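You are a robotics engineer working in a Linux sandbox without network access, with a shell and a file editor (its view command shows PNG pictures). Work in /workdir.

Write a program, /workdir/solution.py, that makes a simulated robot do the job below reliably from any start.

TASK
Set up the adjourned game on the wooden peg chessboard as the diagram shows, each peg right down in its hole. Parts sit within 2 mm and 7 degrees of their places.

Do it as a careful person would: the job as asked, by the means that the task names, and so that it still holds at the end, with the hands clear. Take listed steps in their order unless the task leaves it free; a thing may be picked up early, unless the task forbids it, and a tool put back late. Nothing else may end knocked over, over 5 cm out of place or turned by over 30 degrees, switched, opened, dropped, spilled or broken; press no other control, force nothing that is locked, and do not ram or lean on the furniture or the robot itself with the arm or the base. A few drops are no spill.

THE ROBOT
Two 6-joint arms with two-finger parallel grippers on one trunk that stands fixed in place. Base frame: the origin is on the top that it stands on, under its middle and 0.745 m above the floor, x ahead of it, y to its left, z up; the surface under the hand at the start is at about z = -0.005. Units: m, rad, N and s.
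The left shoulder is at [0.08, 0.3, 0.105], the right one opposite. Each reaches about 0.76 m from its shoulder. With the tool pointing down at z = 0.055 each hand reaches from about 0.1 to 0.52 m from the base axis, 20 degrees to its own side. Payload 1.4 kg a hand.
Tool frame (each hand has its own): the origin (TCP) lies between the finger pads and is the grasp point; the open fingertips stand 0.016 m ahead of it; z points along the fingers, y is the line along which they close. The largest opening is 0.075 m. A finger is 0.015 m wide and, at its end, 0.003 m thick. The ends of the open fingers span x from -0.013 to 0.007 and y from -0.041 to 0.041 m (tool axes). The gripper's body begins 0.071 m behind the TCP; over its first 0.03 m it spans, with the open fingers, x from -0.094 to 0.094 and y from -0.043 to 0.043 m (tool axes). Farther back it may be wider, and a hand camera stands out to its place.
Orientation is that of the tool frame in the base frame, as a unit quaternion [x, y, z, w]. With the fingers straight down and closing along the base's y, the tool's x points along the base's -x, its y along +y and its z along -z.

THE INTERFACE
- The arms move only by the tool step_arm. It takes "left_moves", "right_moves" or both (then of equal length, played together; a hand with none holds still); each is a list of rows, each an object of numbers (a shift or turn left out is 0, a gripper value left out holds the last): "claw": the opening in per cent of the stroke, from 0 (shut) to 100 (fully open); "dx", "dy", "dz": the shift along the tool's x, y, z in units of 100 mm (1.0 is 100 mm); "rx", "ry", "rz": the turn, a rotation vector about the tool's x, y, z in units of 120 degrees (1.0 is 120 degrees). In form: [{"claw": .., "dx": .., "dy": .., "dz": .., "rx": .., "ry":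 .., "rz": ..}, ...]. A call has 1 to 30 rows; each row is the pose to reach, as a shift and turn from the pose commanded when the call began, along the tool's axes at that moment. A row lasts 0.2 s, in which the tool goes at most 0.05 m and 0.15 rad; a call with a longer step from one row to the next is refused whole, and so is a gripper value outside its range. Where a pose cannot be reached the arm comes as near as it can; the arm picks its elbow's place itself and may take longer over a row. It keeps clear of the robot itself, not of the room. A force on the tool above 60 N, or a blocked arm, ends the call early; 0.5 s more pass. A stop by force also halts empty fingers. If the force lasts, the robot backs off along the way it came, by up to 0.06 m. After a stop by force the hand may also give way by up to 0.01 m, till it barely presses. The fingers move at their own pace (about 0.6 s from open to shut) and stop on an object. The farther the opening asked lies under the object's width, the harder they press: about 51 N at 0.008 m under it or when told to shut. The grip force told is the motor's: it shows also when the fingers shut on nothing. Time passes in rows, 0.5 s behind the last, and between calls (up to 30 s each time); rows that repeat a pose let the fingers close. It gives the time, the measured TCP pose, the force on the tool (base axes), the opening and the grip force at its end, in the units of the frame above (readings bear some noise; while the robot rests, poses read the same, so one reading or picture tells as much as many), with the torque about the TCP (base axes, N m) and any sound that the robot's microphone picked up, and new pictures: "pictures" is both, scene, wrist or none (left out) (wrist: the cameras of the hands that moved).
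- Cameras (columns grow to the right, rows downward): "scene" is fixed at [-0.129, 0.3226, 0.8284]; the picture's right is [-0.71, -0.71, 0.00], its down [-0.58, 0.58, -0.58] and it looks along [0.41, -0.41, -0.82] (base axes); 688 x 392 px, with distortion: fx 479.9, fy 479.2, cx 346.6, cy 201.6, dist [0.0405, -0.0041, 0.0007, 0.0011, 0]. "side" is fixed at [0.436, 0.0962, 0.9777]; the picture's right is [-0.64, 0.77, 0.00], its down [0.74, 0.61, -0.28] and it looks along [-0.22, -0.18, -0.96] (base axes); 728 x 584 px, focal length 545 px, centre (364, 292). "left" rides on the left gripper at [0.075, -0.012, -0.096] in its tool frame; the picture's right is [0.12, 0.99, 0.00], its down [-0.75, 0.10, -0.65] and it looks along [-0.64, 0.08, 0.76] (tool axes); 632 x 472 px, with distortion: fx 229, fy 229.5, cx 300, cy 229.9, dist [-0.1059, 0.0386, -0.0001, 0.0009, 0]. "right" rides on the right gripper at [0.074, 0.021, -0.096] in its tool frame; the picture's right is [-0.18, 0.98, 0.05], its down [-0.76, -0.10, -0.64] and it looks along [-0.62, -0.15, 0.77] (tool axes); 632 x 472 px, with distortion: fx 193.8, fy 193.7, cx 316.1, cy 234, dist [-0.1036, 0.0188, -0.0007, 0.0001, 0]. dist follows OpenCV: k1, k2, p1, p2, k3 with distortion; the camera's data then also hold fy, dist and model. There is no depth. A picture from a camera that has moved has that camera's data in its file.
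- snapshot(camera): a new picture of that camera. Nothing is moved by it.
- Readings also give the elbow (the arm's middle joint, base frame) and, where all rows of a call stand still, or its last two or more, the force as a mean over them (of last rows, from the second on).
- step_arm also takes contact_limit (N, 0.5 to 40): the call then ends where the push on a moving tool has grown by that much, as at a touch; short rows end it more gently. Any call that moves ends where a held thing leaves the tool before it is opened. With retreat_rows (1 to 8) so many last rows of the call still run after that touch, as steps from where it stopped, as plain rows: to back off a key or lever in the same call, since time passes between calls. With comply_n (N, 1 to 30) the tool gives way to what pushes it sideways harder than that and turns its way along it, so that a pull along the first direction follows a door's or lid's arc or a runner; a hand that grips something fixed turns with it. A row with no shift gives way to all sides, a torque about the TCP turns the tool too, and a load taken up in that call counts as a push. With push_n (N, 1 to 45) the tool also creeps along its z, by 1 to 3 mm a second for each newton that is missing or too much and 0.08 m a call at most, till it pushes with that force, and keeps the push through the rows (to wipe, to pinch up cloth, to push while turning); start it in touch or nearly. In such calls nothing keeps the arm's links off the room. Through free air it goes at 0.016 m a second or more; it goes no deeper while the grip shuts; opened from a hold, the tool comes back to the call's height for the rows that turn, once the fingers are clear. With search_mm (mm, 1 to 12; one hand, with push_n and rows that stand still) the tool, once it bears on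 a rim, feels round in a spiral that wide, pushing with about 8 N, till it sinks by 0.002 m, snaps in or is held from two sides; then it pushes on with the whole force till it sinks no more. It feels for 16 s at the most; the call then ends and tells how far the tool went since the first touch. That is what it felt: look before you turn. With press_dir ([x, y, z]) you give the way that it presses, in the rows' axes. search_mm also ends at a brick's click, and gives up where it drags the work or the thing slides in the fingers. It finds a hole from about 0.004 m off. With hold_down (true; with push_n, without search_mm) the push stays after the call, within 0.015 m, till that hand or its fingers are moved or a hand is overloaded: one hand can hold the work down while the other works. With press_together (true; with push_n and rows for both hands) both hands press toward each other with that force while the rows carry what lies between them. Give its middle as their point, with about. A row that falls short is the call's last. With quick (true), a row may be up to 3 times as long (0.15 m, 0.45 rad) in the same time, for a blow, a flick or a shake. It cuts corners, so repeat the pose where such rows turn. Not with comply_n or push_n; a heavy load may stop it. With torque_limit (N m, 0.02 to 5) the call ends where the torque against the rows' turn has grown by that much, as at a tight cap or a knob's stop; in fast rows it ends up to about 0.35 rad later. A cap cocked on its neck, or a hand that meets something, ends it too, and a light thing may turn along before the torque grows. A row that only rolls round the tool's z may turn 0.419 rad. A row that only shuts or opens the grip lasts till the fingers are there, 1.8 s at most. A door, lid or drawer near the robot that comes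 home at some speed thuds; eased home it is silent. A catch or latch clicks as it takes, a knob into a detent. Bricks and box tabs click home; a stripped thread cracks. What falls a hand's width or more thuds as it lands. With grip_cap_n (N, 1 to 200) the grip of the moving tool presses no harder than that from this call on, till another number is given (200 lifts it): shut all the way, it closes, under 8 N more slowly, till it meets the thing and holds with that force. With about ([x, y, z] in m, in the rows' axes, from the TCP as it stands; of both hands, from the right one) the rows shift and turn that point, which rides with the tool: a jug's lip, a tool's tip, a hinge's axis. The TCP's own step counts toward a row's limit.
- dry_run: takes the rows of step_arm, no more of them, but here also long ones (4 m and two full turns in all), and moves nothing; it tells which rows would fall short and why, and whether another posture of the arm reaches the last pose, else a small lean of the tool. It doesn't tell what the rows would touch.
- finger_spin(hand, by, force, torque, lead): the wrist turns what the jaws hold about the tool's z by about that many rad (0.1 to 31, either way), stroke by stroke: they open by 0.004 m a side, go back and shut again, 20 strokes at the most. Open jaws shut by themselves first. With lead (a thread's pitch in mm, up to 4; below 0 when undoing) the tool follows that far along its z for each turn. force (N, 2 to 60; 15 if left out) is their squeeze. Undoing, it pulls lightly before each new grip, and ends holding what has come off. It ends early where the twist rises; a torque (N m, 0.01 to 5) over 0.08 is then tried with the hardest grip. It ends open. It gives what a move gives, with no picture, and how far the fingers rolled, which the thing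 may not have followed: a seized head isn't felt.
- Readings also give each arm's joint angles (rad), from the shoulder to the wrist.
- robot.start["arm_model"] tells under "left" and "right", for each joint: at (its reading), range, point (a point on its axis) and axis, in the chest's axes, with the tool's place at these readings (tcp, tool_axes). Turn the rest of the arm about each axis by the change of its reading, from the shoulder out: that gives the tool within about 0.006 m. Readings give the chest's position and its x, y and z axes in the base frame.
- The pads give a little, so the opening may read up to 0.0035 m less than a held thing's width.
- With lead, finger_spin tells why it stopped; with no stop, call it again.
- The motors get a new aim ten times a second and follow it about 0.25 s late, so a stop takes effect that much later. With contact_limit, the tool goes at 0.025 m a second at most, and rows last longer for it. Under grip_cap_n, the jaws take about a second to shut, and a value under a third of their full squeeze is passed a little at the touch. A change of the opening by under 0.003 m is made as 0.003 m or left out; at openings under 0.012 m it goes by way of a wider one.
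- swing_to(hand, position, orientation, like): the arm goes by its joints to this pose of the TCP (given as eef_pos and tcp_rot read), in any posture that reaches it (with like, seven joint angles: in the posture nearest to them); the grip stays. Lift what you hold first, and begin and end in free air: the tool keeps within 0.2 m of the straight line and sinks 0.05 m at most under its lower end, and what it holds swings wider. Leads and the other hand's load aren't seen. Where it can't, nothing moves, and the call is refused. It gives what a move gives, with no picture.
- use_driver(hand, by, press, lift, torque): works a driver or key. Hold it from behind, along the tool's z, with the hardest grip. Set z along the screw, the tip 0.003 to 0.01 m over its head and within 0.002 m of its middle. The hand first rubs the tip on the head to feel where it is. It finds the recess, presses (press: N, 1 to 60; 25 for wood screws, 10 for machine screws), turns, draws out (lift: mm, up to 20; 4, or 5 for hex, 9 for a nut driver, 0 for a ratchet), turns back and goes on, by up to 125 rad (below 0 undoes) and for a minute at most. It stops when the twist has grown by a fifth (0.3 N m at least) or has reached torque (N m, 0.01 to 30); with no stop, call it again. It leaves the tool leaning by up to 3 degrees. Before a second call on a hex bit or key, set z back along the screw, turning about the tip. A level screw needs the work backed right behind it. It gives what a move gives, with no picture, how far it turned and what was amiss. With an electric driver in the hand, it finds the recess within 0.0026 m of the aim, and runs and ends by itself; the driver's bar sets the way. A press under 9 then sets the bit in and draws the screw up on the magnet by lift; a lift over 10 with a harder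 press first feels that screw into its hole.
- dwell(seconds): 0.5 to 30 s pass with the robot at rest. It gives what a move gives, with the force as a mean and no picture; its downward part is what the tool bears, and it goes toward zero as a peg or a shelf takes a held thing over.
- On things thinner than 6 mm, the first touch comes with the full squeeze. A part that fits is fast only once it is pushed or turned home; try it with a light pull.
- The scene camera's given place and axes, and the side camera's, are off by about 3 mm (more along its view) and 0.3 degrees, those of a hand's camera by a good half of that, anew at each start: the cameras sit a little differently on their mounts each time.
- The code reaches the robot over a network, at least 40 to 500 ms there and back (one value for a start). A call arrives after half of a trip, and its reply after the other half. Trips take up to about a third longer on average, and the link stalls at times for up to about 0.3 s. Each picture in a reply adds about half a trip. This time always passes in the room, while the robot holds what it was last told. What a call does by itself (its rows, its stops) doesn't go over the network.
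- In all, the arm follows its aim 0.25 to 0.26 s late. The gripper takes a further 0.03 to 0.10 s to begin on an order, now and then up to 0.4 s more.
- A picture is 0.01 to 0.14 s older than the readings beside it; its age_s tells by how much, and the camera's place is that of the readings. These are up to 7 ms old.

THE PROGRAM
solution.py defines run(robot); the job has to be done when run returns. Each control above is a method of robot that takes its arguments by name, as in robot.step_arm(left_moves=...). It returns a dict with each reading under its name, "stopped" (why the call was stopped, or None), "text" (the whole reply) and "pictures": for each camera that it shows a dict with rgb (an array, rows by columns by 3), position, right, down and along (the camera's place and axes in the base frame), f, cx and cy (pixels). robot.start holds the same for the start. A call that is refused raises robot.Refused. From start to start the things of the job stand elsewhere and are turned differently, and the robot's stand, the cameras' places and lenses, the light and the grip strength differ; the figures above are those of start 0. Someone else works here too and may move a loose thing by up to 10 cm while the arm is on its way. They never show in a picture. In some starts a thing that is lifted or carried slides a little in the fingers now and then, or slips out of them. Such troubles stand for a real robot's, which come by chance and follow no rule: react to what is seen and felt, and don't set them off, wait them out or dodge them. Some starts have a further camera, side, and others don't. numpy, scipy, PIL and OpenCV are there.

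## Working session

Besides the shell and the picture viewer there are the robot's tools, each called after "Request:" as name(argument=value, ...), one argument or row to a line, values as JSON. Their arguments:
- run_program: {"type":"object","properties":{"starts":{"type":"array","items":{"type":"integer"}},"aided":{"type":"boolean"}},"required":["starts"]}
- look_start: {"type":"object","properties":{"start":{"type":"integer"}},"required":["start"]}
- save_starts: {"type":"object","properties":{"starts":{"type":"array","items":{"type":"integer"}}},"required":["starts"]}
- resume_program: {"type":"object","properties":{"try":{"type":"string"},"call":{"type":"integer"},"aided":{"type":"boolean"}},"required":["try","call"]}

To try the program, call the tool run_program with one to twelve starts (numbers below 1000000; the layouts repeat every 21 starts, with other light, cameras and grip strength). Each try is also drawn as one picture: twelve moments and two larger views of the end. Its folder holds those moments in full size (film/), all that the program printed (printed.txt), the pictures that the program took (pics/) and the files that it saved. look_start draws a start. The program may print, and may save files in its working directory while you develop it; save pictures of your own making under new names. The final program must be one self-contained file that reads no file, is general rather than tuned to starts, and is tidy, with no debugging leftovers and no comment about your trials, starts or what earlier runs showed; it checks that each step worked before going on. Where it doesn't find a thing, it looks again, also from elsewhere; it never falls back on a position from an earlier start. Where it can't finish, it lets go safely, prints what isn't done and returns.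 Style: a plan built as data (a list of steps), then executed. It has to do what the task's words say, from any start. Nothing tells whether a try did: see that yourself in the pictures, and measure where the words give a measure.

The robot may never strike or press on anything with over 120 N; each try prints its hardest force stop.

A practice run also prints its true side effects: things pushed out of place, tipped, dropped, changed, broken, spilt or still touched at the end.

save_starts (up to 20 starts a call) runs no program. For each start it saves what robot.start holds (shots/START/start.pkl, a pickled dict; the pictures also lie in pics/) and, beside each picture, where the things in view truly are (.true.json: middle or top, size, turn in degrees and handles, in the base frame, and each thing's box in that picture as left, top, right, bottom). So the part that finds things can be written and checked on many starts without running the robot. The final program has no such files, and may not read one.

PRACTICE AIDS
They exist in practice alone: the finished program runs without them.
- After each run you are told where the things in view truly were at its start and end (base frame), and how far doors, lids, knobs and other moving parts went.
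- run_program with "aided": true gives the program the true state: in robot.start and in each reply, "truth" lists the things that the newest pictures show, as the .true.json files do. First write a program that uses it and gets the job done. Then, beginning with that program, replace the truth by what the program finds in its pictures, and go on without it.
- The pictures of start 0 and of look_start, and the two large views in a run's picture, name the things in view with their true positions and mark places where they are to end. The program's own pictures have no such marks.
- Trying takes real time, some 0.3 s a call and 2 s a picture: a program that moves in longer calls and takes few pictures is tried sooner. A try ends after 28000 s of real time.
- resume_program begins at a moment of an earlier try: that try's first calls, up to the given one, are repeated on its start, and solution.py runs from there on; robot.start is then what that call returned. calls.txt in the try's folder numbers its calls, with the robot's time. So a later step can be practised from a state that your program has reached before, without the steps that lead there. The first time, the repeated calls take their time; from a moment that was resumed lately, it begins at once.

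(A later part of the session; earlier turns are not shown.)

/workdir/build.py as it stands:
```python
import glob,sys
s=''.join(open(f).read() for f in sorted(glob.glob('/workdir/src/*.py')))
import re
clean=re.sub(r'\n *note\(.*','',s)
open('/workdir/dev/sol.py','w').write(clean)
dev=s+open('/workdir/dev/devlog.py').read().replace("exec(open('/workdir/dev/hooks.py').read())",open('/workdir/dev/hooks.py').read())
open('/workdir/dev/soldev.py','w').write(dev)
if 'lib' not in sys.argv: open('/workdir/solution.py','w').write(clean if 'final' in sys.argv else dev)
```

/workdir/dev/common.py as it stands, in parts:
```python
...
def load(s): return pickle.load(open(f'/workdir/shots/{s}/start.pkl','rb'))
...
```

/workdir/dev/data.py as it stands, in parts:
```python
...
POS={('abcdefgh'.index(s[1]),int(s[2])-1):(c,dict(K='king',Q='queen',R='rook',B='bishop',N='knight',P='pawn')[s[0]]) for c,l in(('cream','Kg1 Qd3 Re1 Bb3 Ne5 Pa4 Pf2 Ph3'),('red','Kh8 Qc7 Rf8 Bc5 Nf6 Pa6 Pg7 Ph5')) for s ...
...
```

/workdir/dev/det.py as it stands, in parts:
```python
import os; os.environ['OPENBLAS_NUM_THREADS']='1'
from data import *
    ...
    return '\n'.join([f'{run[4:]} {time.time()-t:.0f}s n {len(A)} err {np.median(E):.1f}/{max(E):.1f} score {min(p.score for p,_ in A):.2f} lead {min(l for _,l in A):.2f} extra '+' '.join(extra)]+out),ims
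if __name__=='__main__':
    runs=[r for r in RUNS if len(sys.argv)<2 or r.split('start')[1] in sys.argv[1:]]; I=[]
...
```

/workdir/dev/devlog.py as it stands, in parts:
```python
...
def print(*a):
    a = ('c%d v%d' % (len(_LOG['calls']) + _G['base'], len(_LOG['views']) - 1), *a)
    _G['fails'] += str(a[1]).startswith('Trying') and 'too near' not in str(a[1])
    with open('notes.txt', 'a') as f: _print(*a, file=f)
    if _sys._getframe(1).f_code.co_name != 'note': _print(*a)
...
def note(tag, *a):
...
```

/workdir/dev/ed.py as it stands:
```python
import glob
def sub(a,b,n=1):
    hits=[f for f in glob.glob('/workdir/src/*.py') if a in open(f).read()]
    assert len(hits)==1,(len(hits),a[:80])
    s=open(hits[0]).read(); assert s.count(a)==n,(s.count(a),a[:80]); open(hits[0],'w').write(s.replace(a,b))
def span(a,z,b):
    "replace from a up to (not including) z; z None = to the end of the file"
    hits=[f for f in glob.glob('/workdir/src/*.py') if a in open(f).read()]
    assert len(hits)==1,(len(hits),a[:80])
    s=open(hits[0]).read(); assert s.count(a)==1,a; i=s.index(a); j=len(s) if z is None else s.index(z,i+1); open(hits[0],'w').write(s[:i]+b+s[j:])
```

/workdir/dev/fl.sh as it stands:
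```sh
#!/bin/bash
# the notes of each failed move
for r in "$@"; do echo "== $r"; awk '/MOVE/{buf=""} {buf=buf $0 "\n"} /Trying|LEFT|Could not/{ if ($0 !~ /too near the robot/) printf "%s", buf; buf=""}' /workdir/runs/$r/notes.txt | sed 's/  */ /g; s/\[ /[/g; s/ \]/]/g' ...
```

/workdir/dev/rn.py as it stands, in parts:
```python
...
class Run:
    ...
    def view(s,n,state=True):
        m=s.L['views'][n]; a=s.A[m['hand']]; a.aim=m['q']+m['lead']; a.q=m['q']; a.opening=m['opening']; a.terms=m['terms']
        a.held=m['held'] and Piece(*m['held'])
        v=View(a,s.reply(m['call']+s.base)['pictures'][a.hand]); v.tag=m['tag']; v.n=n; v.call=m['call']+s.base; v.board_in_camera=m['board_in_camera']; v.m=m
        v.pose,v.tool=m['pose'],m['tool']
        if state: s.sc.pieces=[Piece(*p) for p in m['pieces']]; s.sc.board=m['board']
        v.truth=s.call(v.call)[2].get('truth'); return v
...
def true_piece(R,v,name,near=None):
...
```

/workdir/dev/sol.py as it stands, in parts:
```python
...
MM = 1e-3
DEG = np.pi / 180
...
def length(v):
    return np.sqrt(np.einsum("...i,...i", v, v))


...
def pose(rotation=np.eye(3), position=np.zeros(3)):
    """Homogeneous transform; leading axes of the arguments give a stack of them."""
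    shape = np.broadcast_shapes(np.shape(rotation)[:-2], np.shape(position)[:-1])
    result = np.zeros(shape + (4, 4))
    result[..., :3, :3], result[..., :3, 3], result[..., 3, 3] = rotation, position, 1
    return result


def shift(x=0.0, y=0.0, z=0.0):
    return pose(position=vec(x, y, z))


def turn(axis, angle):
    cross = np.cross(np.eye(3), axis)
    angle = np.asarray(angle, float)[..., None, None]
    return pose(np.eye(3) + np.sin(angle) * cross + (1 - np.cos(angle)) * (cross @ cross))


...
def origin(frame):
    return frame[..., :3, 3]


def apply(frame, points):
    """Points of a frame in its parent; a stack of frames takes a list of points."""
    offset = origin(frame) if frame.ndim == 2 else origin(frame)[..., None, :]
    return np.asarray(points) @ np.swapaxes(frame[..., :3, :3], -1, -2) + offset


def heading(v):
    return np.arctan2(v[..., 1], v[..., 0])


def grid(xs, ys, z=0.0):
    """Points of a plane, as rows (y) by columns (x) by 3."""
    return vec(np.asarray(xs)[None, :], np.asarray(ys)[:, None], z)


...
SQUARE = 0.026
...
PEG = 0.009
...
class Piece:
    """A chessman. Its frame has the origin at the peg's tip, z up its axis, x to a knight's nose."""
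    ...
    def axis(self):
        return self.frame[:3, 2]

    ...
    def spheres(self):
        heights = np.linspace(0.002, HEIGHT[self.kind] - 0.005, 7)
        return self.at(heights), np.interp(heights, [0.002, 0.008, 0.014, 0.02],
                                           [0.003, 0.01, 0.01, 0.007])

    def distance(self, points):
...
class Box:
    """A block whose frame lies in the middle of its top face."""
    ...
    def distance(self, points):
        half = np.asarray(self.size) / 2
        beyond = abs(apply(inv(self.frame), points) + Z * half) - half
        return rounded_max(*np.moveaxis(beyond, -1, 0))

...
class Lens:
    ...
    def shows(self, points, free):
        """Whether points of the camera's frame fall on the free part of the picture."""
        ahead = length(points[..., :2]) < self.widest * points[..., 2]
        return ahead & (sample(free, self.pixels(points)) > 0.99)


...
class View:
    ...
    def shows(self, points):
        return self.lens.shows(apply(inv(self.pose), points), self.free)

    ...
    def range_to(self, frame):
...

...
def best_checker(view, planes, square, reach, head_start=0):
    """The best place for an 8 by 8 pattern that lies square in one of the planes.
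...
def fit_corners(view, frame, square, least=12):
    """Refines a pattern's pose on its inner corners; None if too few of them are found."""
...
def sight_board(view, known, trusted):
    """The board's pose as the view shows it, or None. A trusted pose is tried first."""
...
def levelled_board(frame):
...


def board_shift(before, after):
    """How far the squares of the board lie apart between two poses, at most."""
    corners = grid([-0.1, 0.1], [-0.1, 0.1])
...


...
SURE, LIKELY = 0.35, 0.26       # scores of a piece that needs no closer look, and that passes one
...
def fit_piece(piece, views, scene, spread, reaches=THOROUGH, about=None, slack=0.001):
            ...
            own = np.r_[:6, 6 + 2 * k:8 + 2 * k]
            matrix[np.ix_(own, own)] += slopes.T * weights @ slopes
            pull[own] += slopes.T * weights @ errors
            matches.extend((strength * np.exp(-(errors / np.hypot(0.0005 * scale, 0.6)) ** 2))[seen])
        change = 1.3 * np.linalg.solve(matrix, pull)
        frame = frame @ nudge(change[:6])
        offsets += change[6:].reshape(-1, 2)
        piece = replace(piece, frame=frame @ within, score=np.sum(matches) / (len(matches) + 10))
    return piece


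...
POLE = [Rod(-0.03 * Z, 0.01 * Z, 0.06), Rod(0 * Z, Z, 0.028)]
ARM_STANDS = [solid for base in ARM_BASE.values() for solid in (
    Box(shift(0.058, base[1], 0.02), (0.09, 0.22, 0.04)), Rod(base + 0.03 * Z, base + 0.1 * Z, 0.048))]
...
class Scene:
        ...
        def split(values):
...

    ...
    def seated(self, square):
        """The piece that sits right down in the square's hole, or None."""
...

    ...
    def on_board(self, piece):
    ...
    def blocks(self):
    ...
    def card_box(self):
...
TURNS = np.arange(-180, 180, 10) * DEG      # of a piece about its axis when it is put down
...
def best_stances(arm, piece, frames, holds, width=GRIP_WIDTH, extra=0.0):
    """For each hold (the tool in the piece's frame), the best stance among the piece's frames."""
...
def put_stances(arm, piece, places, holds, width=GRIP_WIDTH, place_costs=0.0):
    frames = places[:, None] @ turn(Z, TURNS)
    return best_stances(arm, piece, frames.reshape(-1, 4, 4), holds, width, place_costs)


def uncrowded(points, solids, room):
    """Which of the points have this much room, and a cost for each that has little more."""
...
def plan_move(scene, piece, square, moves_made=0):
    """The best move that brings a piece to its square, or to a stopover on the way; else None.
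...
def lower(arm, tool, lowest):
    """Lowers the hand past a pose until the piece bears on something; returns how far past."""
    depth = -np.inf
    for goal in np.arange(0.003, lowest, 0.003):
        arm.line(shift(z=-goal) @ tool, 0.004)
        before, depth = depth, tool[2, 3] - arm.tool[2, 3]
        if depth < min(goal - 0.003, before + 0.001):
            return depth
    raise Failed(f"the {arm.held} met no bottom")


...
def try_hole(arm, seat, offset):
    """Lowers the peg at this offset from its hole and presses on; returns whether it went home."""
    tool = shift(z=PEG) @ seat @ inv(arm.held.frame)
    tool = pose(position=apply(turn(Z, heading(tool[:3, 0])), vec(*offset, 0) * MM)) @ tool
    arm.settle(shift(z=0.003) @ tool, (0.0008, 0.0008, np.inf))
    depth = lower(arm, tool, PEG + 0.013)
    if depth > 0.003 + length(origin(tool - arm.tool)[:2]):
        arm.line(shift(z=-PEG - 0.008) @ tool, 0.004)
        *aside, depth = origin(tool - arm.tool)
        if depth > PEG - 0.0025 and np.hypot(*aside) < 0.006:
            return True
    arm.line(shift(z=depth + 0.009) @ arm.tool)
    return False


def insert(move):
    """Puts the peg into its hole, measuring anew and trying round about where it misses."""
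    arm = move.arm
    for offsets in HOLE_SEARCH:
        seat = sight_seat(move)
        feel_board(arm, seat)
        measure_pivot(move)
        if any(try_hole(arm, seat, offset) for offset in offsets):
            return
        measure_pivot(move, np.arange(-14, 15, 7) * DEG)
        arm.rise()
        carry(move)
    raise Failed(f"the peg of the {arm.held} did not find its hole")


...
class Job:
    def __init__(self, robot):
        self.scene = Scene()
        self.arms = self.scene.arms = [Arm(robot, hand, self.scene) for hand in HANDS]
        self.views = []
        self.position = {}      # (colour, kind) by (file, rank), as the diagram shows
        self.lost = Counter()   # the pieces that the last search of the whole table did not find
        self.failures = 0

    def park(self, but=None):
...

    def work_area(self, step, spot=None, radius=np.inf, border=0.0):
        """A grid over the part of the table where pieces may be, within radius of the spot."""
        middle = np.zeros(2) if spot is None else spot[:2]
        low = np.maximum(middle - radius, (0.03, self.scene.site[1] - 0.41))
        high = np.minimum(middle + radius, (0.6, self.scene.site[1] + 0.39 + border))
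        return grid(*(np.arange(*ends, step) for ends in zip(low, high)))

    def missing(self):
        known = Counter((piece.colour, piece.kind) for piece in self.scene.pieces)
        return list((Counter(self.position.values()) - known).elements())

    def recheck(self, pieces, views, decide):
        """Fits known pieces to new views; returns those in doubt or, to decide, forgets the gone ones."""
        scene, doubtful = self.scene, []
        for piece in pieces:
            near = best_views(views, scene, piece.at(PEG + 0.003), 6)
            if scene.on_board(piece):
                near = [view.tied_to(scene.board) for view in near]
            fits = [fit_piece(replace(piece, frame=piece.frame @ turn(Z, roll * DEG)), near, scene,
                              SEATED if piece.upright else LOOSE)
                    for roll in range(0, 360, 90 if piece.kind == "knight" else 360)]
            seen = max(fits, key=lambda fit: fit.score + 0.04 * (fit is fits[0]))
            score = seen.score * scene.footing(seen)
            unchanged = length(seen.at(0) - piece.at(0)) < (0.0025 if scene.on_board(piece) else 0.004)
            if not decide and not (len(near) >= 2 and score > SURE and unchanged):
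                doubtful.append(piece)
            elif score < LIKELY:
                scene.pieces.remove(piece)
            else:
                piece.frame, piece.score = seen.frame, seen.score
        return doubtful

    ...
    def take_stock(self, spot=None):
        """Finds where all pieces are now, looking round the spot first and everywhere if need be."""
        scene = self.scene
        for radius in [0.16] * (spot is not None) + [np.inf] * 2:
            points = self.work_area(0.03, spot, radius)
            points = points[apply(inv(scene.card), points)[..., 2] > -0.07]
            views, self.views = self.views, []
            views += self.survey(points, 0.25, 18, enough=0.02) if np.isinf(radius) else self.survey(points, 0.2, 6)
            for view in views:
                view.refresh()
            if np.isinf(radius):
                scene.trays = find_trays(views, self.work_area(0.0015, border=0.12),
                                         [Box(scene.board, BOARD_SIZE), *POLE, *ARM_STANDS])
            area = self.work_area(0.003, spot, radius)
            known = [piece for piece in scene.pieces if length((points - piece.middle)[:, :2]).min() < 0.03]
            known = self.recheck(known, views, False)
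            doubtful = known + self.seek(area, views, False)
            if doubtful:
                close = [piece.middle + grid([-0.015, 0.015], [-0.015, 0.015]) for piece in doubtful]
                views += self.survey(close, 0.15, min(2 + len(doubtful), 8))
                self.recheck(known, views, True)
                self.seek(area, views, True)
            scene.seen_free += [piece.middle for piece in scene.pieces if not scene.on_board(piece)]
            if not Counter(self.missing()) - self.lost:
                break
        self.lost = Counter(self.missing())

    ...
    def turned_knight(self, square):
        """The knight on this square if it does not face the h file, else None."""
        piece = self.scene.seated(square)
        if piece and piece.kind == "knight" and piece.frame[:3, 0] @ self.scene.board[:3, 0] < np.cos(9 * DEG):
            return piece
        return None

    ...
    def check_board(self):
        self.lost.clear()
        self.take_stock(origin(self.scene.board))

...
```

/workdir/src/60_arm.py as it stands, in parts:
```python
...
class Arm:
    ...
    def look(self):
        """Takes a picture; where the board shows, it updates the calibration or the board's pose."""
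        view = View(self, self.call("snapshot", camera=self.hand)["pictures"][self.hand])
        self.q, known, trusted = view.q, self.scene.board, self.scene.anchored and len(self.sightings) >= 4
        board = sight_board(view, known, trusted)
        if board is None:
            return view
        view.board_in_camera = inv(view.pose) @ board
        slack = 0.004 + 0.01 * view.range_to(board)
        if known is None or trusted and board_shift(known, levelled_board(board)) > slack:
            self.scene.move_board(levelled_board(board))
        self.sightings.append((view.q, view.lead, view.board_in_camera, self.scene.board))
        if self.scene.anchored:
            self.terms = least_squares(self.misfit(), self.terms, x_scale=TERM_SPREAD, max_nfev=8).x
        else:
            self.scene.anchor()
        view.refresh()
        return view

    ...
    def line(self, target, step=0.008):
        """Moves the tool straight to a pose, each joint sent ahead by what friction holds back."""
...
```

```bash
cd /workdir; sh dev/fl.sh 023_start114 023_start122 023_start124 023_start120 | cut -c1-130; grep "MOVE cream knight" runs/023_start122/notes.txt | cut -c1-130
```

```text
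== 023_start114
c185 v43 MOVE cream pawn f2 left cost 0.2 h30 slant-10 pad [-1. 7.] w14 open 28 at [124.9 148.9 20.8]
c190 v44 pick cream pawn score 0.42>0.01 d [-0.8 0. -0.] err[86.7 -23.5 12.8] tilt 0/99
c190 v44 Trying anew: the cream pawn does not show where it was
c807 v123 MOVE cream bishop b3 left cost 9.4 h35 slant40 pad [2. 11.] w14 open 28 at [302.8 256.2 15.2]
c814 v124 pick cream bishop score 0.58>0.66 d [0.8 0.1 0.2] err[-2.2 0.7 1.3] tilt 70/70
c819 v124 grip [-0.7 -0.5 -1.2] 12.2
c825 v125 held score 0.35 dtip [0. 3. -0.5] sl 40 w 12.2 err[-0.6 -0.9 0.6] tilt 6/4
c827 v126 held score 0.29 dtip [0.6 -7. 0.2] sl 40 w 12.2 err[-0.2 1.1 0.3] tilt 5/3
c831 v126 felt 0.4
c833 v127 pivot score 0.04 dtip [-1.5 0.1 -1.3] sl 43 w 12.2 err[0.4 1.5 0.] tilt 3/7
c837 v127 down (0, 0) 0.7 [2.4 0.5 -0.7]
c839 v128 pivot score 0.14 dtip [-3.5 0.3 -3.3] sl 48 w 12.2 err[-0.6 1.2 0.1] tilt 6/8
c844 v129 held score 0.20 dtip [-3.7 5.6 -0.6] sl 40 w 12.2 err[-1.8 -1.1 -1.5] tilt 8/9
c848 v130 held score 0.35 dtip [3.3 -6.3 -0.3] sl 41 w 12.2 err[0.4 0.4 1.2] tilt 9/8
c852 v131 held score 0.31 dtip [-7.8 -3.5 -1.] sl 42 w 12.2 err[-5.4 1.3 -3.9] tilt 7/9
c854 v132 held score 0.21 dtip [7.6 -5.5 -1.7] sl 44 w 12.2 err[-0.9 3.7 0.5] tilt 15/9
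c859 v132 felt -2.4
c861 v133 pivot score 0.21 dtip [0.5 -0.3 0.3] sl 43 w 12.2 err[0.8 5.9 1.6] tilt 1/23
c874 v133 down (0, 0) 1.2 [2.9 0.1 -1.2]
c876 v134 pivot score 0.13 dtip [-5.5 0.5 -6.4] sl 58 w 12.2 err[-0.6 5.6 1.5] tilt 15/29
c877 v134 Trying anew: the cream bishop cannot be put down as it is held
== 023_start122
c273 v52 MOVE red pawn h5 right cost 1.1 h30 slant0 pad [-1. 7.] w14 open 28 at [51.6 -143.6 19.7]
c278 v53 pick red pawn score 0.70>0.74 d [0.6 1. -0.1] err[-305. 13. 5.6] tilt 0/46
c283 v53 grip [1. 0. -0.2] 11.2
c285 v53 Trying anew: the red pawn slipped from the fingers
c364 v64 MOVE cream rook e1 left cost 7.3 h40 slant-40 pad [-1. 7.] w14 open 28 at [510. 238.6 23.4]
c371 v65 pick cream rook score 0.47>0.62 d [0. 0.2 -0.2] err[0.4 -0.4 1.2] tilt 1/0
c376 v65 grip [-0.8 0.3 -1.3] 14.5
c382 v66 held score 0.44 dtip [-0.2 -0.3 -0.2] sl -40 w 14.5 err[-0.6 -0.3 -0.] tilt 2/2
c384 v67 held score 0.39 dtip [0.1 -0.1 0.2] sl -40 w 14.5 err[-0.6 0. -0.] tilt 2/1
c389 v67 felt 0.1
c391 v68 pivot score 0.22 dtip [0.7 0.7 -0.5] sl -41 w 14.5 err[0.6 -1.2 -0.3] tilt 1/5
c398 v68 down (0, 0) 9.0 [1.3 -2.9 -9.]
c399 v68 press [1.4 -5.9 -9.]
c401 v69 pivot score 0.33 dtip [-0. 0.8 0.] sl -41 w 14.5 err[1. -2.4 -0.7] tilt 2/8
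c406 v70 held score 0.45 dtip [1. -0.4 -0.7] sl -42 w 14.5 err[0.6 -2.6 -0.9] tilt 0/10
c408 v71 held score 0.46 dtip [0.7 -0.6 -0.] sl -42 w 14.5 err[-0.3 -2. -0.8] tilt 1/10
c413 v71 felt -2.0
c415 v72 pivot score 0.21 dtip [0.9 0.8 -0.7] sl -43 w 14.5 err[-1.6 2.6 0.2] tilt 2/13
c421 v72 down (0, 0) 7.5 [1.3 -2.4 -7.5]
c422 v72 press [2.3 -5.5 -7.8]
c424 v73 pivot score 0.36 dtip [-0.1 0.3 -0.] sl -43 w 14.5 err[-0.2 -0.6 -1.] tilt 2/17
c429 v74 held score 0.45 dtip [7.1 -0.8 -12.2] sl -67 w 14.5 err[-5.3 -1.8 1.6] tilt 25/20
c429 v74 Trying anew: the cream rook cannot be put down as it is held
c462 v80 MOVE cream rook e1 left cost 5.4 h40 slant-100 pad [-2.5 9.5] w14 open 28 swing at [140.4 113. 8.8]
c469 v81 pick cream rook score 0.56>0.47 d [0.2 -1.2 -0.] err[0.2 -0.1 -0.2] tilt 94/94
c474 v81 grip [-1.5 1.4 -1.6] 14.9
c476 v81 Trying anew: the cream rook slipped from the fingers
c633 v109 MOVE cream knight e5 left cost 6.1 h33 slant-10 pad [-1. 7.] w10 open 24 at [296.1 245.9 24.1]
c640 v110 pick cream knight score 0.40>0.45 d [-0.8 -0.1 -0.1] yaw -70 err[0.7 0.8 0.] tilt 1/0
c648 v110 grip [-0.2 -2. -1.4] 8.9
c654 v111 held score 0.64 dtip [0.1 1.2 -0.6] sl -10 w 8.9 yaw -30 err[-0.3 -0.6 0.5] tilt 5/6
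c655 v111 Trying anew: the cream knight slipped from the fingers
c955 v153 MOVE cream bishop b3 left cost 0.7 h35 slant0 pad [-1. 7.] w14 open 28 at [94. 140.2 25.1]
c962 v154 pick cream bishop score 0.38>0.42 d [1.3 -1.2 -0.] err[1. 0.4 -0.9] tilt 2/0
c967 v154 grip [0.3 0.2 -0.4] 12.1
c970 v154 Trying anew: the cream bishop slipped from the fingers
== 023_start124
c673 v98 MOVE cream queen d3 left cost 23.3 h51 slant-90 pad [-2.5 9.5] w14 open 28 swing at [52.2 167. 7.8]
c680 v99 pick cream queen score 0.55>0.55 d [3.1 -2.7 -0.] err[1.6 0.6 -0.2] tilt 93/93
c688 v99 grip [0.3 -0.8 -0.1] 13.8
c690 v99 Trying anew: the cream queen slipped from the fingers
c723 v105 MOVE cream queen d3 left cost 15.7 h51 slant-110 pad [-2.5 9.5] w14 open 28 swing at [23.1 152.8 10.7]
c728 v106 pick cream queen score 0.58>0.48 d [2. -0.9 -0.1] err[1.3 0.5 2.6] tilt 93/93
c736 v106 grip [0. 0.6 -0.1] 13.6
c737 v106 Trying anew: the cream queen slipped from the fingers
c1201 v192 MOVE cream queen d3 right cost 17.5 h51 slant-60 pad [-2.5 9.5] w14 open 28 swing at [10.6 178.5 10.8]
c1203 v192 Trying anew: no free way for the right arm
c1207 v192 MOVE cream queen d3 right cost 19.7 h51 slant-60 pad [-2.5 9.5] w14 open 22 swing at [10.6 178.5 10.8]
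c1207 v192 Trying anew: no free way for the right arm
== 023_start120
c626 v92 MOVE red knight f6 right cost 3.6 h37 slant-10 pad [-2.5 9.5] w10 open 24 at [378.9 -73.5 36.5]
c631 v93 pick red knight score 0.60>0.07 d [2.5 3.7 0.] yaw 9 err[7.8 -46.3 -0.5] tilt 0/0
c631 v93 Trying anew: the red knight does not show where it was
c813 v132 MOVE red bishop c5 right cost 0.3 h35 slant-10 pad [-1. 7.] w14 open 28 at [161.6 -114.7 25.3]
c820 v133 pick red bishop score 0.60>0.74 d [0.5 0.4 -0.1] err[0.8 -0. -0.8] tilt 0/0
c825 v133 grip [-0.4 -0.3 -0.6] 12.2
c827 v133 Trying anew: the red bishop slipped from the fingers
c633 v109 MOVE cream knight e5 left cost 6.1 h33 slant-10 pad [-1.  7.] w10 open 24   at [296.1 245.9  24.1]
c692 v120 MOVE cream knight e5 right cost 21.2 h12 slant90 pad [-2.5  9.5] w20 open 34  stopover at [295.4 -29.6  29.2]
c740 v127 MOVE cream knight e5 right cost 22.4 h37 slant-90 pad [-4.5 11. ] w19 open 33 swing  at [ 330.  -326.5    6.4]
c804 v134 MOVE cream knight e5 right cost 0.2 h33 slant-10 pad [-1.  7.] w10 open 24   at [335.2 -33.9  36.5]
```

```bash
cd /workdir/runs; cat > ../dev/st.py <<'E'
import re,glob,collections,sys
S=collections.defaultdict(list)
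for f in sorted(glob.glob('/workdir/runs/%s_start*/notes.txt'%sys.argv[1])):
    for blk in open(f).read().split(' MOVE ')[1:]:
        if ' down ' not in blk: continue
        sl=int(re.findall(r' sl (-?\d+)',blk.split(' felt ')[0])[-1]); kind=blk.split()[1]; sw='swing' in blk.split('\n')[0]
        S[(sw,round(sl/10)*10)].append(blk.count(' down ')+20*bool(re.search('where it was put|did not find|cannot be put',blk)))
for k in sorted(S): print(k,len(S[k]),sorted(x for x in S[k] if x>1))
E
python ../dev/st.py '02[123]'; sed 's/  */ /g; s/\[ /[/g; s/ \]/]/g' 023_start120/notes.txt | grep -B11 -A5 "c626 v92 MOVE" | cut -c1-130;  sed 's/  */ /g; s/\[ /[/g; s/ \]/]/g' 023_start122/notes.txt | grep -B1 -A11 "c804 v134 MOVE"| cut -c1-130; python - <<'E'
import pickle
L=pickle.load(open('/workdir/runs/023_start122/log.pkl','rb')); last=None
for i,(n,k,r,*_) in enumerate(L['calls']):
    if n=='snapshot' and i>790:
        s=[(t['yaw'],t['tilt']) for t in r['truth'] or [] if t['name']=='cream peg knight']
        if s and s!=last: print(i+1,s,end=' '); last=s
E
```

```text
(False, -50) 1 [21]
(False, -40) 7 [23, 30]
(False, -30) 10 [21]
(False, -20) 20 []
(False, -10) 208 [2, 2, 2, 2, 2, 2, 21, 21]
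(False, 0) 24 []
(False, 10) 6 []
(False, 20) 5 []
(False, 30) 3 [2]
(False, 40) 1 [23]
(True, -20) 14 [2, 10]
(True, -10) 43 [2, 2, 21, 21, 21, 26]
(True, 0) 55 [2, 2, 3]
(True, 10) 5 []
(True, 20) 1 []
c589 v87 put cream knight score 0.60>0.71 d [-0.1 0.6 0.1] yaw -1 err[-0. 0.8 -0.4] tilt 0/0
c589 v87 MOVE red knight f6 right cost 4.6 h33 slant-10 pad [-1. 7.] w10 open 24 at [225.3 -299.4 22.2]
c594 v88 pick red knight score 0.60>0.53 d [-0.6 -0.7 -0.2] yaw -10 err[0.3 -2.1 -2.] tilt 1/0
c599 v88 grip [1.2 0.2 0.1] 8.9
c605 v89 held score 0.59 dtip [-1.4 0.4 -0.4] sl -10 w 8.9 yaw 10 err[-0.1 -0.9 -1.7] tilt 4/3
c607 v90 held score 0.66 dtip [-0.5 -0.3 0.1] sl -10 w 8.9 yaw 10 err[0.5 -1.6 -2.1] tilt 2/1
c612 v90 felt -1.5
c614 v91 pivot score 0.60 dtip [0. -0. 0.] sl -10 w 8.9 yaw 10 err[4.2 -52.1 -0.8] tilt 0/2
c620 v91 down (0, 0) 8.3 [0.2 -0.7 -8.3]
c621 v91 press [-0.1 -0.1 -8.7]
c626 v92 put red knight score 0.60>0.40 d [-0.8 -0.3 -0.1] yaw 9 err[4.5 -50.3 -0.6] tilt 0/0
c626 v92 MOVE red knight f6 right cost 3.6 h37 slant-10 pad [-2.5 9.5] w10 open 24 at [378.9 -73.5 36.5]
c631 v93 pick red knight score 0.60>0.07 d [2.5 3.7 0.] yaw 9 err[7.8 -46.3 -0.5] tilt 0/0
c631 v93 Trying anew: the red knight does not show where it was
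c657 v99 check red queen score 0.62>0.44 d [-2.2 -6. -4.1] err[-0.7 -7.2 -5.8] tilt 97/93
c657 v99 check cream queen score 0.62>0.00 d [0. 0. 0.] err[3.5 -49.7 -0.6] tilt 94/93
c657 v99 check cream pawn score 0.48>0.47 d [0.2 0.2 1.7] err[-0.7 0.7 1.2] tilt 1/0
c804 v134 put cream knight score 0.39>0.53 d [-0.9 0.6 -0.] yaw -18 err[-1.1 -0.5 -0.5] tilt 0/0
c804 v134 MOVE cream knight e5 right cost 0.2 h33 slant-10 pad [-1. 7.] w10 open 24 at [335.2 -33.9 36.5]
c809 v135 pick cream knight score 0.39>0.58 d [0.3 0.9 -0.] yaw -18 err[0.1 -0.2 -0.5] tilt 0/0
c817 v135 grip [1.1 0.3 -0.2] 8.8
c823 v136 held score 0.43 dtip [-1.8 -0. 0.] sl -10 w 8.8 yaw 0 err[-1.4 1.5 -0.9] tilt 2/1
c825 v137 held score 0.59 dtip [-0.4 -0.3 -0.] sl -11 w 8.8 yaw 1 err[0.1 2.4 -1.8] tilt 1/0
c830 v137 felt -0.9
c832 v138 pivot score 0.52 dtip [1.8 0.5 -0.3] sl -14 w 8.8 yaw 1 err[-0.3 1.2 -0.3] tilt 3/1
c838 v138 down (0, 0) 9.0 [0.1 0.4 -9.]
c839 v138 press [-0.1 0.5 -9.1]
c844 v139 put cream knight score 0.39>0.68 d [-0.1 0.7 -0.] yaw 0 err[-1.3 -0.4 -0.5] tilt 0/0
c844 v139 MOVE red knight f6 right cost 22.4 h33 slant30 pad [-1. 7.] w19 open 33 at [244.2 -336.3 21.5]
c849 v140 pick red knight score 0.76>0.70 d [1.1 -0.2 -0.1] yaw -98 err[-2.1 -0.2 -2.6] tilt 0/0
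804 [(-113.0, 0)] 823 [(-95.0, 1)] 825 [(-94.0, 0)] 832 [(-94.0, 1)] 844 [(-95.0, 0)] 883 [(-94.0, 3)] 888 [(-94.0, 0)] 896 [(-92.0, 0)] 918 [(-87.0, 0)] 
```

```bash
cd /workdir; sed -n '/^def checker_/,$p' src/30_view.py | head -150; grep -n "^def \|^class " src/30_view.py; cd dev; cat > t.py <<'E'
from rn import *
R=Run('023_start120'); V=[R.view(n) for n in (90,91)]
for n in range(88,104): print(n,R.L['views'][n]['tag'],origin(R.L['views'][n]['board'])/MM,R.L['views'][n]['board_in_camera'] is not None)
cv2.imwrite('/workdir/v/a.png',np.hstack([v.rgb[...,::-1] for v in V]).astype(np.uint8))
E
python t.py
```

```text
5:class Lens:
41:def sample(image, pixels):
50:def blur(image, sigma):
54:def fill_hull(image, pixels, value=1):
59:class View:
107:def camera_pose(picture):
114:def best_checker(view, planes, square, reach, head_start=0):
136:def peak_offset(before, middle, after):
140:def fit_corners(view, frame, square, least=12):
171:def find_checker(view, planes, square):
180:def sight_board(view, known, trusted):
198:def levelled_board(frame):
202:def board_shift(before, after):
88 look_at [336.7 -38.1  22. ] False
89 measure_held [336.7 -38.1  22. ] True
90 measure_held [336.7 -38.1  22. ] True
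91 measure_pivot [331.7  12.5  22. ] True
92 look_at [331.7  12.5  22. ] True
93 look_at [336.4 -38.4  22. ] True
94 survey [336.4 -38.4  22. ] True
95 survey [336.4 -38.4  22. ] True
96 survey [336.4 -38.4  22. ] True
97 survey [336.4 -38.4  22. ] True
98 survey [336.4 -38.4  22. ] True
99 survey [336.4 -38.4  22. ] True
100 survey [336.4 -38.4  22. ] True
101 survey [336.4 -38.4  22. ] False
102 survey [336.4 -38.4  22. ] False
103 survey [336.4 -38.4  22. ] True
```

View /workdir/v/a.png

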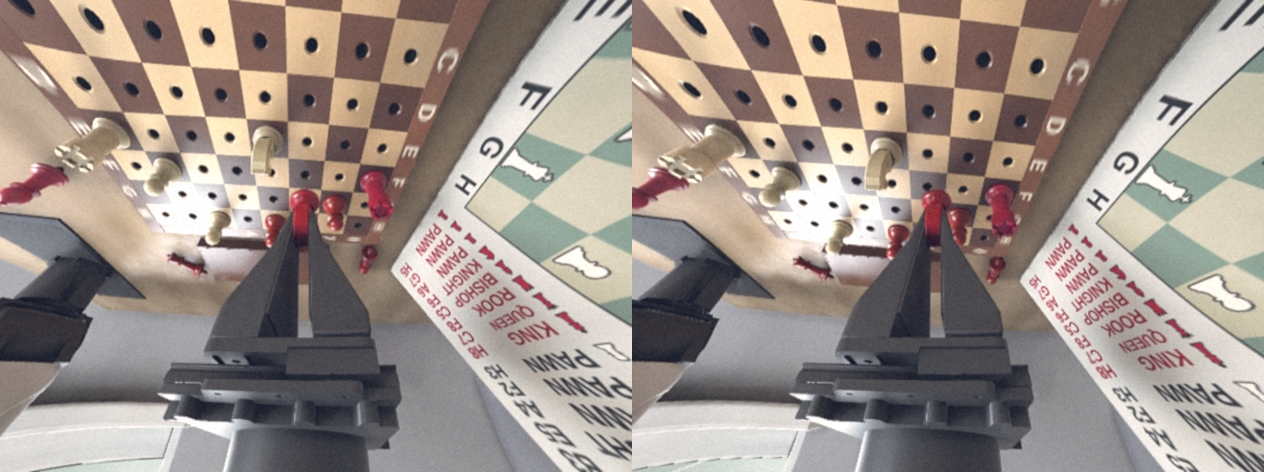

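```bash
cd /workdir; sed -n 57,205p src/30_view.py
```

```text
class View:
    """A picture from a hand camera together with the arm's posture."""

    def __init__(self, arm, picture):
        self.arm, self.lens = arm, arm.lens
        self.rgb = np.asarray(picture["rgb"], np.uint8)
        self.q = inverse(inv(arm.stand) @ camera_pose(picture) @ inv(arm.given_mount))
        self.lead, self.opening = arm.aim - self.q, arm.opening
        self.board_in_camera = None
        self.refresh()

    def refresh(self):
        """Takes over the arm's latest calibration."""
        self.tool = self.arm.tool_at(self.q, self.lead)
        self.pose = self.tool @ self.arm.mount
        self.free = self.arm.free_picture(self.opening)

    def sample(self, image, points):
        """The image's values at world points, and whether each point is in the picture."""
        local = apply(inv(self.pose), points)
        return sample(image, self.lens.pixels(local)), self.lens.shows(local, self.free)

    def shows(self, points):
        return self.lens.shows(apply(inv(self.pose), points), self.free)

    def tied_to(self, board):
        """This view with its pose taken from the board, which is the more exact near the board."""
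        if self.board_in_camera is None or board_shift(self.pose @ self.board_in_camera, board) > 0.01:
            return self
        tied = copy(self)
        tied.pose, tied.smooth, tied.marks = board @ inv(self.board_in_camera), self.smooth, self.marks
        return tied

    def range_to(self, frame):
        return length(origin(frame) - origin(self.pose))

    @cached_property
    def smooth(self):
        return blur(self.rgb, 0.6)

    @cached_property
    def marks(self):
        return mark_pieces(self, self.arm.scene)

    def grey(self):
        return self.rgb[..., :2].mean(-1, dtype=np.float32)


def camera_pose(picture):
    axes = np.array([picture["right"], picture["down"], picture["along"]]).T
    return pose(Rotation.from_matrix(axes).as_matrix(), picture["position"])


# ---------------------------------------------------------------- checker patterns

def best_checker(view, planes, square, reach, head_start=0):
    """The best place for an 8 by 8 pattern that lies square in one of the planes.

    A plane's own origin is ahead by head_start, where a square that matches counts about 7.
    """
    step = square / 5
    span = np.arange(-reach // step, reach // step + 1) * step
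    wave = np.sin(np.pi * np.arange(-20, 21) / 5).astype(np.float32)
    flat = np.full(41, 0.35, np.float32)
    image, best = np.log(blur(view.grey(), 0.8) + 10), (-np.inf, None)
    for plane in planes:
        values, seen = view.sample(image, apply(plane, grid(span, span)))
        contrast = values - blur(values * seen, 3.5) / (blur(seen, 3.5) + 1e-6)
        score = -cv2.sepFilter2D(np.tanh(contrast / 0.08) * seen, -1, wave, wave) \
            - cv2.sepFilter2D(seen.astype(np.float32), -1, flat, flat)
        score[np.ix_(span == 0, span == 0)] += head_start
        row, column = np.unravel_index(score.argmax(), score.shape)
        if score[row, column] > best[0]:
            best = score[row, column], plane @ shift(span[column], span[row])
    return best[1]


def peak_offset(before, middle, after):
    return (after - before) / (2 * (2 * middle - before - after) + 1e-9)


def fit_corners(view, frame, square, least=12):
    """Refines a pattern's pose on its inner corners; None if too few of them are found."""
    step, half = square / 36, 9
    edge = np.tanh(np.arange(-half, half + 1) / 1.5).astype(np.float32)
    corners = grid(np.arange(-3, 4), np.arange(-3, 4)).reshape(-1, 3)
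    local, image = inv(view.pose) @ frame, view.grey()
    for reach, threshold in ((14, 0.75), (6, 0.8), (3, 0.88)):
        span = np.arange(-half - reach, half + reach + 1) * step
        visible = corners[view.lens.shows(apply(local, corners * square), view.free)]
        places, found = [], []
        for corner in visible:
            patch = sample(image, view.lens.pixels(apply(local, corner * square + grid(span, span))))
            sign = 1 if corner.sum() % 2 else -1
            match = cv2.matchTemplate(patch, sign * np.outer(edge, edge), cv2.TM_CCOEFF_NORMED)
            y, x = np.unravel_index(match.argmax(), match.shape)
            if match[y, x] > threshold and 0 < min(x, y) and max(x, y) < 2 * reach:
                offset = vec(x + peak_offset(*match[y, x - 1:x + 2]) - reach,
                             y + peak_offset(*match[y - 1:y + 2, x]) - reach, 0)
                places.append(corner * square)
                found.append(corner * square + offset * step)
        if len(places) < (least if reach == 3 else 6):
            return None
        pixels = view.lens.pixels(apply(local, found))
        fit = least_squares(
            lambda six: (view.lens.pixels(apply(local @ nudge(six), places)) - pixels).ravel(),
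            np.zeros(6), loss="soft_l1", f_scale=0.3, x_scale=[1, 1, 1, 0.1, 0.1, 0.1], max_nfev=30)
        local = local @ nudge(fit.x)
    spread = np.linalg.eigvalsh(np.cov(np.array(places)[:, :2].T))[0] ** 0.5
    return view.pose @ local if np.median(abs(fit.fun)) < 0.3 and spread > 0.6 * square else None


def find_checker(view, planes, square):
    """Pose of an 8 by 8 pattern (x along the ranks, a1 dark) near one of the planes, or None."""
    frame = fit_corners(view, best_checker(view, planes, square, 0.45), square)
    if frame is None:
        return None
    frame = best_checker(view, [frame, frame @ turn(Z, np.pi / 2)], square, 0.3)
    return fit_corners(view, frame, square, least=20)


def sight_board(view, known, trusted):
    """The board's pose as the view shows it, or None. A trusted pose is tried first."""
    if trusted:
        board = fit_corners(view, known, SQUARE)
        if board is not None:
            board = best_checker(view, [board], SQUARE, 0.25, head_start=25)
            if board_shift(known, levelled_board(board)) < 0.004 + 0.01 * view.range_to(board):
                return board
    yaw, height = combinations(np.arange(0, 90, 4) * DEG, [0.022] if trusted else [0.005, 0.03])
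    middle = (0.33, 0.0) if known is None else origin(known)[:2]
    board = find_checker(view, shift(*middle, height) @ turn(Z, yaw), SQUARE)
    if board is None or board[2, 2] < np.cos(12 * DEG):
        return None
    if trusted and view.pose[2, 3] - board[2, 3] < 0.6 * view.range_to(board):
        return None         # too flat a sight to tell where the squares end
    return board @ turn(Z, np.pi * (known is not None and board[:3, 0] @ known[:3, 0] < 0))


def levelled_board(frame):
    return shift(*origin(frame)[:2], BOARD_SIZE[2]) @ turn(Z, heading(frame[:3, 0]))


def board_shift(before, after):
    """How far the squares of the board lie apart between two poses, at most."""
    corners = grid([-0.1, 0.1], [-0.1, 0.1])
    return length(apply(before, corners) - apply(after, corners)).max()
```

```bash
cd /workdir/dev; cat > e8.py <<'E'
from ed import *
span('def sight_board(view, known, trusted):','    yaw, height = combinations','''def sight_board(view, known, trusted):
    """The board's pose as the view shows it, or None.

    A trusted pose gives way only to one of which the view shows where the squares end.
    """
    def in_full_view(board):
        span = np.linspace(-3.5, 3.5, 8) * SQUARE
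        steep = view.pose[2, 3] - board[2, 3] > 0.6 * view.range_to(board)
        return steep and view.shows(apply(board, grid(span, span))).mean() > 0.9

    board = fit_corners(view, known, SQUARE) if trusted else None
    if board is not None and not view.shows_moved(known, board):
        rival = best_checker(view, [board], SQUARE, 0.25, head_start=25)
        if not (view.shows_moved(known, rival) and in_full_view(rival)):
            return board
''')
sub('''    if board is None or board[2, 2] < np.cos(12 * DEG):
        return None
    if trusted and view.pose[2, 3] - board[2, 3] < 0.6 * view.range_to(board):
        return None         # too flat a sight to tell where the squares end
''','''    if board is None or board[2, 2] < np.cos(12 * DEG) or trusted and not in_full_view(board):
        return None
''')
sub('''    @cached_property
    def smooth(self):''','''    def shows_moved(self, known, board):
        """Whether the board as seen lies farther from its known pose than this view may err."""
        return board_shift(known, levelled_board(board)) > 0.004 + 0.01 * self.range_to(board)

    @cached_property
    def smooth(self):''')
sub('''        slack = 0.004 + 0.01 * view.range_to(board)
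        if known is None or trusted and board_shift(known, levelled_board(board)) > slack:
''','''        if known is None or trusted and view.shows_moved(known, board):
''')
E
python e8.py; cd ..; python build.py lib; cd dev; cat > t.py <<'E'
from rn import *
import glob,os,re
E=[]
for d in sorted(glob.glob('/workdir/runs/02[23]_start*')):
    R=Run(os.path.basename(d)); V=R.L['views']
    j=[(m['n'],m['tag'],round(board_shift(p['board'],m['board'])/MM)) for p,m in zip(V[16:],V[17:]) if board_shift(p['board'],m['board'])>.002]
    if j: print(d[-12:],j)
    for l in open(d+'/notes.txt'):
        m=re.search(r'v(\d+)   pick (\w+) knight',l)
        if m:
            v=R.view(int(m[1])); p=[p for p in R.sc.pieces if str(p)==m[2]+' knight'][0]; t=true_piece(R,v,m[2]+' peg knight',p.middle)
            if p.upright and not R.sc.on_board(p) and t: E.append(round((np.degrees(heading(p.frame[:3,0])-t[1]['wyaw'])+180)%360-180))
print(E)
E
python t.py
```

```text
023_start120 [(91, 'measure_pivot', 51), (93, 'look_at', 51)]
[-2, -1, 1, -2, -3, 0, 0, 1, 3, 1, -6, -1, -4, 0, 3, -1, -4, 2, 0, -1, 0, 0, 3, 0, 1, 6, -1, -2, 1]
```

```bash
cd /workdir/dev; cat > e9.py <<'E'
from ed import *
span('''    depth = lower(arm, tool, PEG + 0.013)
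''','def insert(move):','''    lower(arm, tool, PEG + 0.013)
    ways = [origin(tool - arm.tool)]
    note("down", offset, -ways[0] / MM)
    if ways[0][2] > 0.003 + length(ways[0][:2]):
        arm.line(shift(z=-PEG - 0.007) @ tool, 0.004)
        ways.append(origin(tool - arm.tool))
        note("press", -ways[1] / MM)
    if any(way[2] - length(way[:2]) / 2 > PEG - 0.0028 for way in ways):    # a piece that tips goes aside
        return True
    arm.line(shift(z=ways[-1][2] + 0.009) @ arm.tool)
    return False


''')
sub('''    """Lowers the hand past a pose until the piece bears on something; returns how far past."""''','''    """Lowers the hand past a pose until the piece bears on something."""''')
sub('''            return depth
''','''            return
''')
sub('''    frames = places[:, None] @ turn(Z, TURNS)
    return best_stances(arm, piece, frames.reshape(-1, 4, 4), holds, width, place_costs)
''','''    frames = places[:, None] @ turn(Z, TURNS)
    # A hand that leans far gives way sideways when it presses on a peg.
    lean = np.maximum(abs(np.array(holds)[:, 2, :1] + 0.05) - 0.4, 0) * (places[0, 2, 2] > 0.9)
    return best_stances(arm, piece, frames.reshape(-1, 4, 4), holds, width, place_costs + 200 * lean ** 2)
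''')
sub('''            if not decide and not (len(near) >= 2 and score > SURE and unchanged):
''','''            plain = len(near) >= 2 and score > SURE and not (piece.kind == "knight" and scene.on_board(piece))
            if not decide and not (plain and unchanged):
''')
sub('''        self.failures = 0
''','''        self.failures = self.checks = 0
''')
sub('''        self.lost.clear()
''','''        self.checks += 1
        self.lost.clear()
''')
span('''        piece = self.scene.seated(square)
        if piece and piece.kind == "knight"''','''            return piece''','''        piece, limit = self.scene.seated(square), (5 if self.checks < 2 else 8) * DEG
        if piece and piece.kind == "knight" and piece.frame[:3, 0] @ self.scene.board[:3, 0] < np.cos(limit):
''')
span('    def work_area(','    def missing(','''    def work_area(self, step, border, spot=None, radius=np.inf):
        """A grid over the part of the table where pieces may be, within radius of the spot."""
        middle = np.zeros(2) if spot is None else spot[:2]
        low = np.maximum(middle - radius, (0.03 - min(border, 0.08), self.scene.site[1] - 0.41))
        high = np.minimum(middle + radius, (0.6, self.scene.site[1] + 0.39 + border))
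        return grid(*(np.arange(*ends, step) for ends in zip(low, high)))

''')
sub('''        for radius in [0.16] * (spot is not None) + [np.inf] * 2:
            points = self.work_area(0.03, spot, radius)
''','''        for radius, border in [(0.16, 0.04)] * (spot is not None) + [(np.inf, 0), (np.inf, 0.08)]:
            points = self.work_area(0.03, border, spot, radius)
''')
sub('self.work_area(0.003, spot, radius)','self.work_area(0.003, border, spot, radius)')
E
python e9.py; cat ../src/40_table.py; grep -n "work_area" ../src/*.py
```

```text
# ---------------------------------------------------------------- racks and trays

def edge_map(views, points):
    """Edges that the views agree on in a level plane, as complex numbers of twice their angle."""
    total, weights = 0, 1e-3
    for view in views:
        colours, seen = view.sample(np.log(blur(view.rgb, 0.7) + 10), points)
        down, across = np.gradient(blur(colours, 0.5), axis=(0, 1))
        edges = ((across + 1j * down) ** 2).sum(-1)
        sight = origin(view.pose) - points
        weight = ndimage.binary_erosion(seen) * sight[..., 2] / length(sight) ** 4
        total, weights = total + weight * edges / (abs(edges) + 0.003), weights + weight
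    edges = np.dstack([total.real, total.imag]) / weights[..., None]
    return blur(edges, 0.5) - blur(edges, 3)


def rectangle_scores(edges, step, size):
    """How well the four edges of a rectangle show round each cell, and at which yaw."""
    rows, columns = edges.shape[:2]
    border, run = int(length(size) / step / 2) + 1, np.linspace(-0.47, 0.47, 16)
    sides = size * [vec(0.5, run, 0), vec(run, 0.5, 0), vec(-0.5, run, 0), vec(run, -0.5, 0)]
    yaws = np.arange(0, 180) * DEG
    scores = np.ones((len(yaws), rows, columns), np.float32)
    for yaw, score in zip(yaws, scores):
        along = np.pad(edges @ np.float32([np.cos(2 * yaw), np.sin(2 * yaw)]), border)
        for k, side in enumerate(np.round(apply(turn(Z, yaw), sides) / step).astype(int) + border):
            total = sum(along[y:y + rows, x:x + columns] for x, y, _ in side)
            score *= np.maximum((-1) ** k * total / len(side), 0.01)
    return scores.max(0) ** 0.25, yaws[scores.argmax(0)]


def find_trays(views, points, taken):
    """The racks and the foam tray that lie among the pieces, apart from the solids in taken."""
    points = points + Z * RACK_SIZE[2]
    edges = edge_map(views, points)
    for solid in taken:
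        edges[solid.distance(points) < 0.002] = 0
    sought = [(*rectangle_scores(edges, points[0, 1, 0] - points[0, 0, 0], size), size)
              for size in (RACK_SIZE, RACK_SIZE, FOAM_SIZE)]
    trays = []
    while sought:
        room = np.min([solid.distance(points) for solid in taken + trays], 0) > 0.03
        scores, yaws, size = sought.pop(np.argmax([entry[0][room].max() for entry in sought]))
        y, x = np.unravel_index((scores * room).argmax(), room.shape)
        if scores[y, x] > 0.12:
            trays.append(Box(shift(*points[y, x]) @ turn(Z, yaws[y, x]), size))
    return trays
../src/90_job.py:90:    def work_area(self, step, border, spot=None, radius=np.inf):
../src/90_job.py:139:            points = self.work_area(0.03, border, spot, radius)
../src/90_job.py:146:                scene.trays = find_trays(views, self.work_area(0.0015, border=0.12),
../src/90_job.py:148:            area = self.work_area(0.003, border, spot, radius)
```

```bash
cd /workdir/dev; cat > e10.py <<'E'
from ed import *
sub('''        """A grid over the part of the table where pieces may be, within radius of the spot."""
''','''        """A grid over the part of the table where pieces may be, within radius of the spot.

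        border widens that part toward the robot and to the left.
        """
''')
sub('0.03 - min(border, 0.08)','0.03 - border[0]')
sub('0.39 + border))','0.39 + border[1]))')
sub('self.work_area(0.0015, border=0.12)','self.work_area(0.0015, (0, 0.12))')
sub('''        for radius, border in [(0.16, 0.04)] * (spot is not None) + [(np.inf, 0), (np.inf, 0.08)]:
''','''        searches = [(0.16, (0.05, 0)), (np.inf, (0, 0)), (np.inf, (0.09, 0.08))]
        for radius, border in searches[spot is None:]:
''')
E
python e10.py; cd ..; python build.py; cd dev; cat > dead.py <<'E'
"how often can a piece that has rolled somewhere not be planned for"
import os; os.environ['OPENBLAS_NUM_THREADS']='1'
from rn import *
from multiprocessing import Pool
def cases(run,N=14):
    R=Run(run); rg=np.random.default_rng(1); sc=R.sc
    n0=next(m['n'] for m in R.L['views'] if m['tag']=='look_at'); first=[Piece(*p) for p in R.L['views'][n0]['pieces']]
    ns=[m['n'] for m in R.L['views'] if m['tag']=='look_at']
    for it in range(N):
        while True:
            sc.pieces=[Piece(*p) for p in R.L['views'][rg.choice(ns)]['pieces']]; loose=[p for p in sc.pieces if not sc.on_board(p)]
            if loose: break
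        p=loose[rg.integers(len(loose))]; others=[o for o in sc.pieces if o is not p]
        solids=others+sc.blocks()+POLE+ARM_STANDS+[sc.card_box(),Box(shift(0,sc.site[1]-.42)@turn(X,-np.pi/2),(4,4,1)),Box(shift(0,sc.site[1]+.40)@turn(X,np.pi/2),(4,4,1))]
        def at(xy,yaw): return replace(p,frame=shift(*xy,.0098)@turn(Z,yaw)@turn(X,95*DEG)@shift(z=-.0116)@turn(Z,(rg0*180+(1-2*rg0)*-12)*DEG))
        def free(q):
            c,r=q.spheres(); return min((s.distance(c)-r).min() for s in solids)>0 and -.02<q.middle[0]<.6
        for _ in range(200):
            rg0=rg.integers(2); yaw=rg.uniform(0,7); xy=p.middle[:2]+rg.normal(0,.025,2)
            if free(at(xy,yaw)): break
        a=rg.uniform(0,7)
        for k in range(rg.integers(0,50)):
            nxy=xy+.002*np.array([np.cos(a),np.sin(a)])
            if not free(at(nxy,yaw)): break
            xy=nxy
        q=at(xy,yaw); sc.pieces=others+[q]; sc.seen_free=[o.middle for o in first+[q]]
        yield R,q,[s for s,w in POS.items() if w==(q.colour,q.kind) and not sc.seated(s)][0]
def one(run):
    out=[]
    for i,(R,q,sq) in enumerate(cases(run)):
        m=plan_move(R.sc,q,sq); out.append((run,i,str(q),np.round(q.middle[:2]/MM),np.round(q.axis[:2]*100),m and round(m.pick.cost+m.grip.cost)))
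    return out
if __name__=='__main__':
    O=sum(Pool(2).map(one,['022_start%d'%s for s in (1,2,6,8,16,18,20)]+['023_start%d'%s for s in (112,114,116,122,124,120,105,119)]),[])
    print(len(O),np.percentile([o[-1] for o in O if o[-1] is not None],[50,75,90,97]))
    for o in O:
        if o[-1] is None: print(*o)
E
time python dead.py
```

```text
Still running in the background as job /tmp/bash_jobs.1000/a6b2bfeed42e (pid 9564).
```

```bash
J=/tmp/bash_jobs.1000/a6b2bfeed42e; for i in $(seq 56); do [ -f $J/rc ] && break; sleep 10; done; cat $J/stdout $J/stderr
```

```text
210 [ 4.  9. 14. 22.]
022_start20 13 red pawn [ 279. -494.] [ 49. -87.] None
023_start112 4 red pawn [ 312. -393.] [-60.  79.] None
023_start116 0 red king [ 365. -193.] [ 84. -53.] None
023_start122 9 red king [ 538. -282.] [99. -6.] None
023_start119 1 red king [ 150. -489.] [-65.  76.] None

real	10m5.535s
user	18m14.883s
sys	0m7.125s
```

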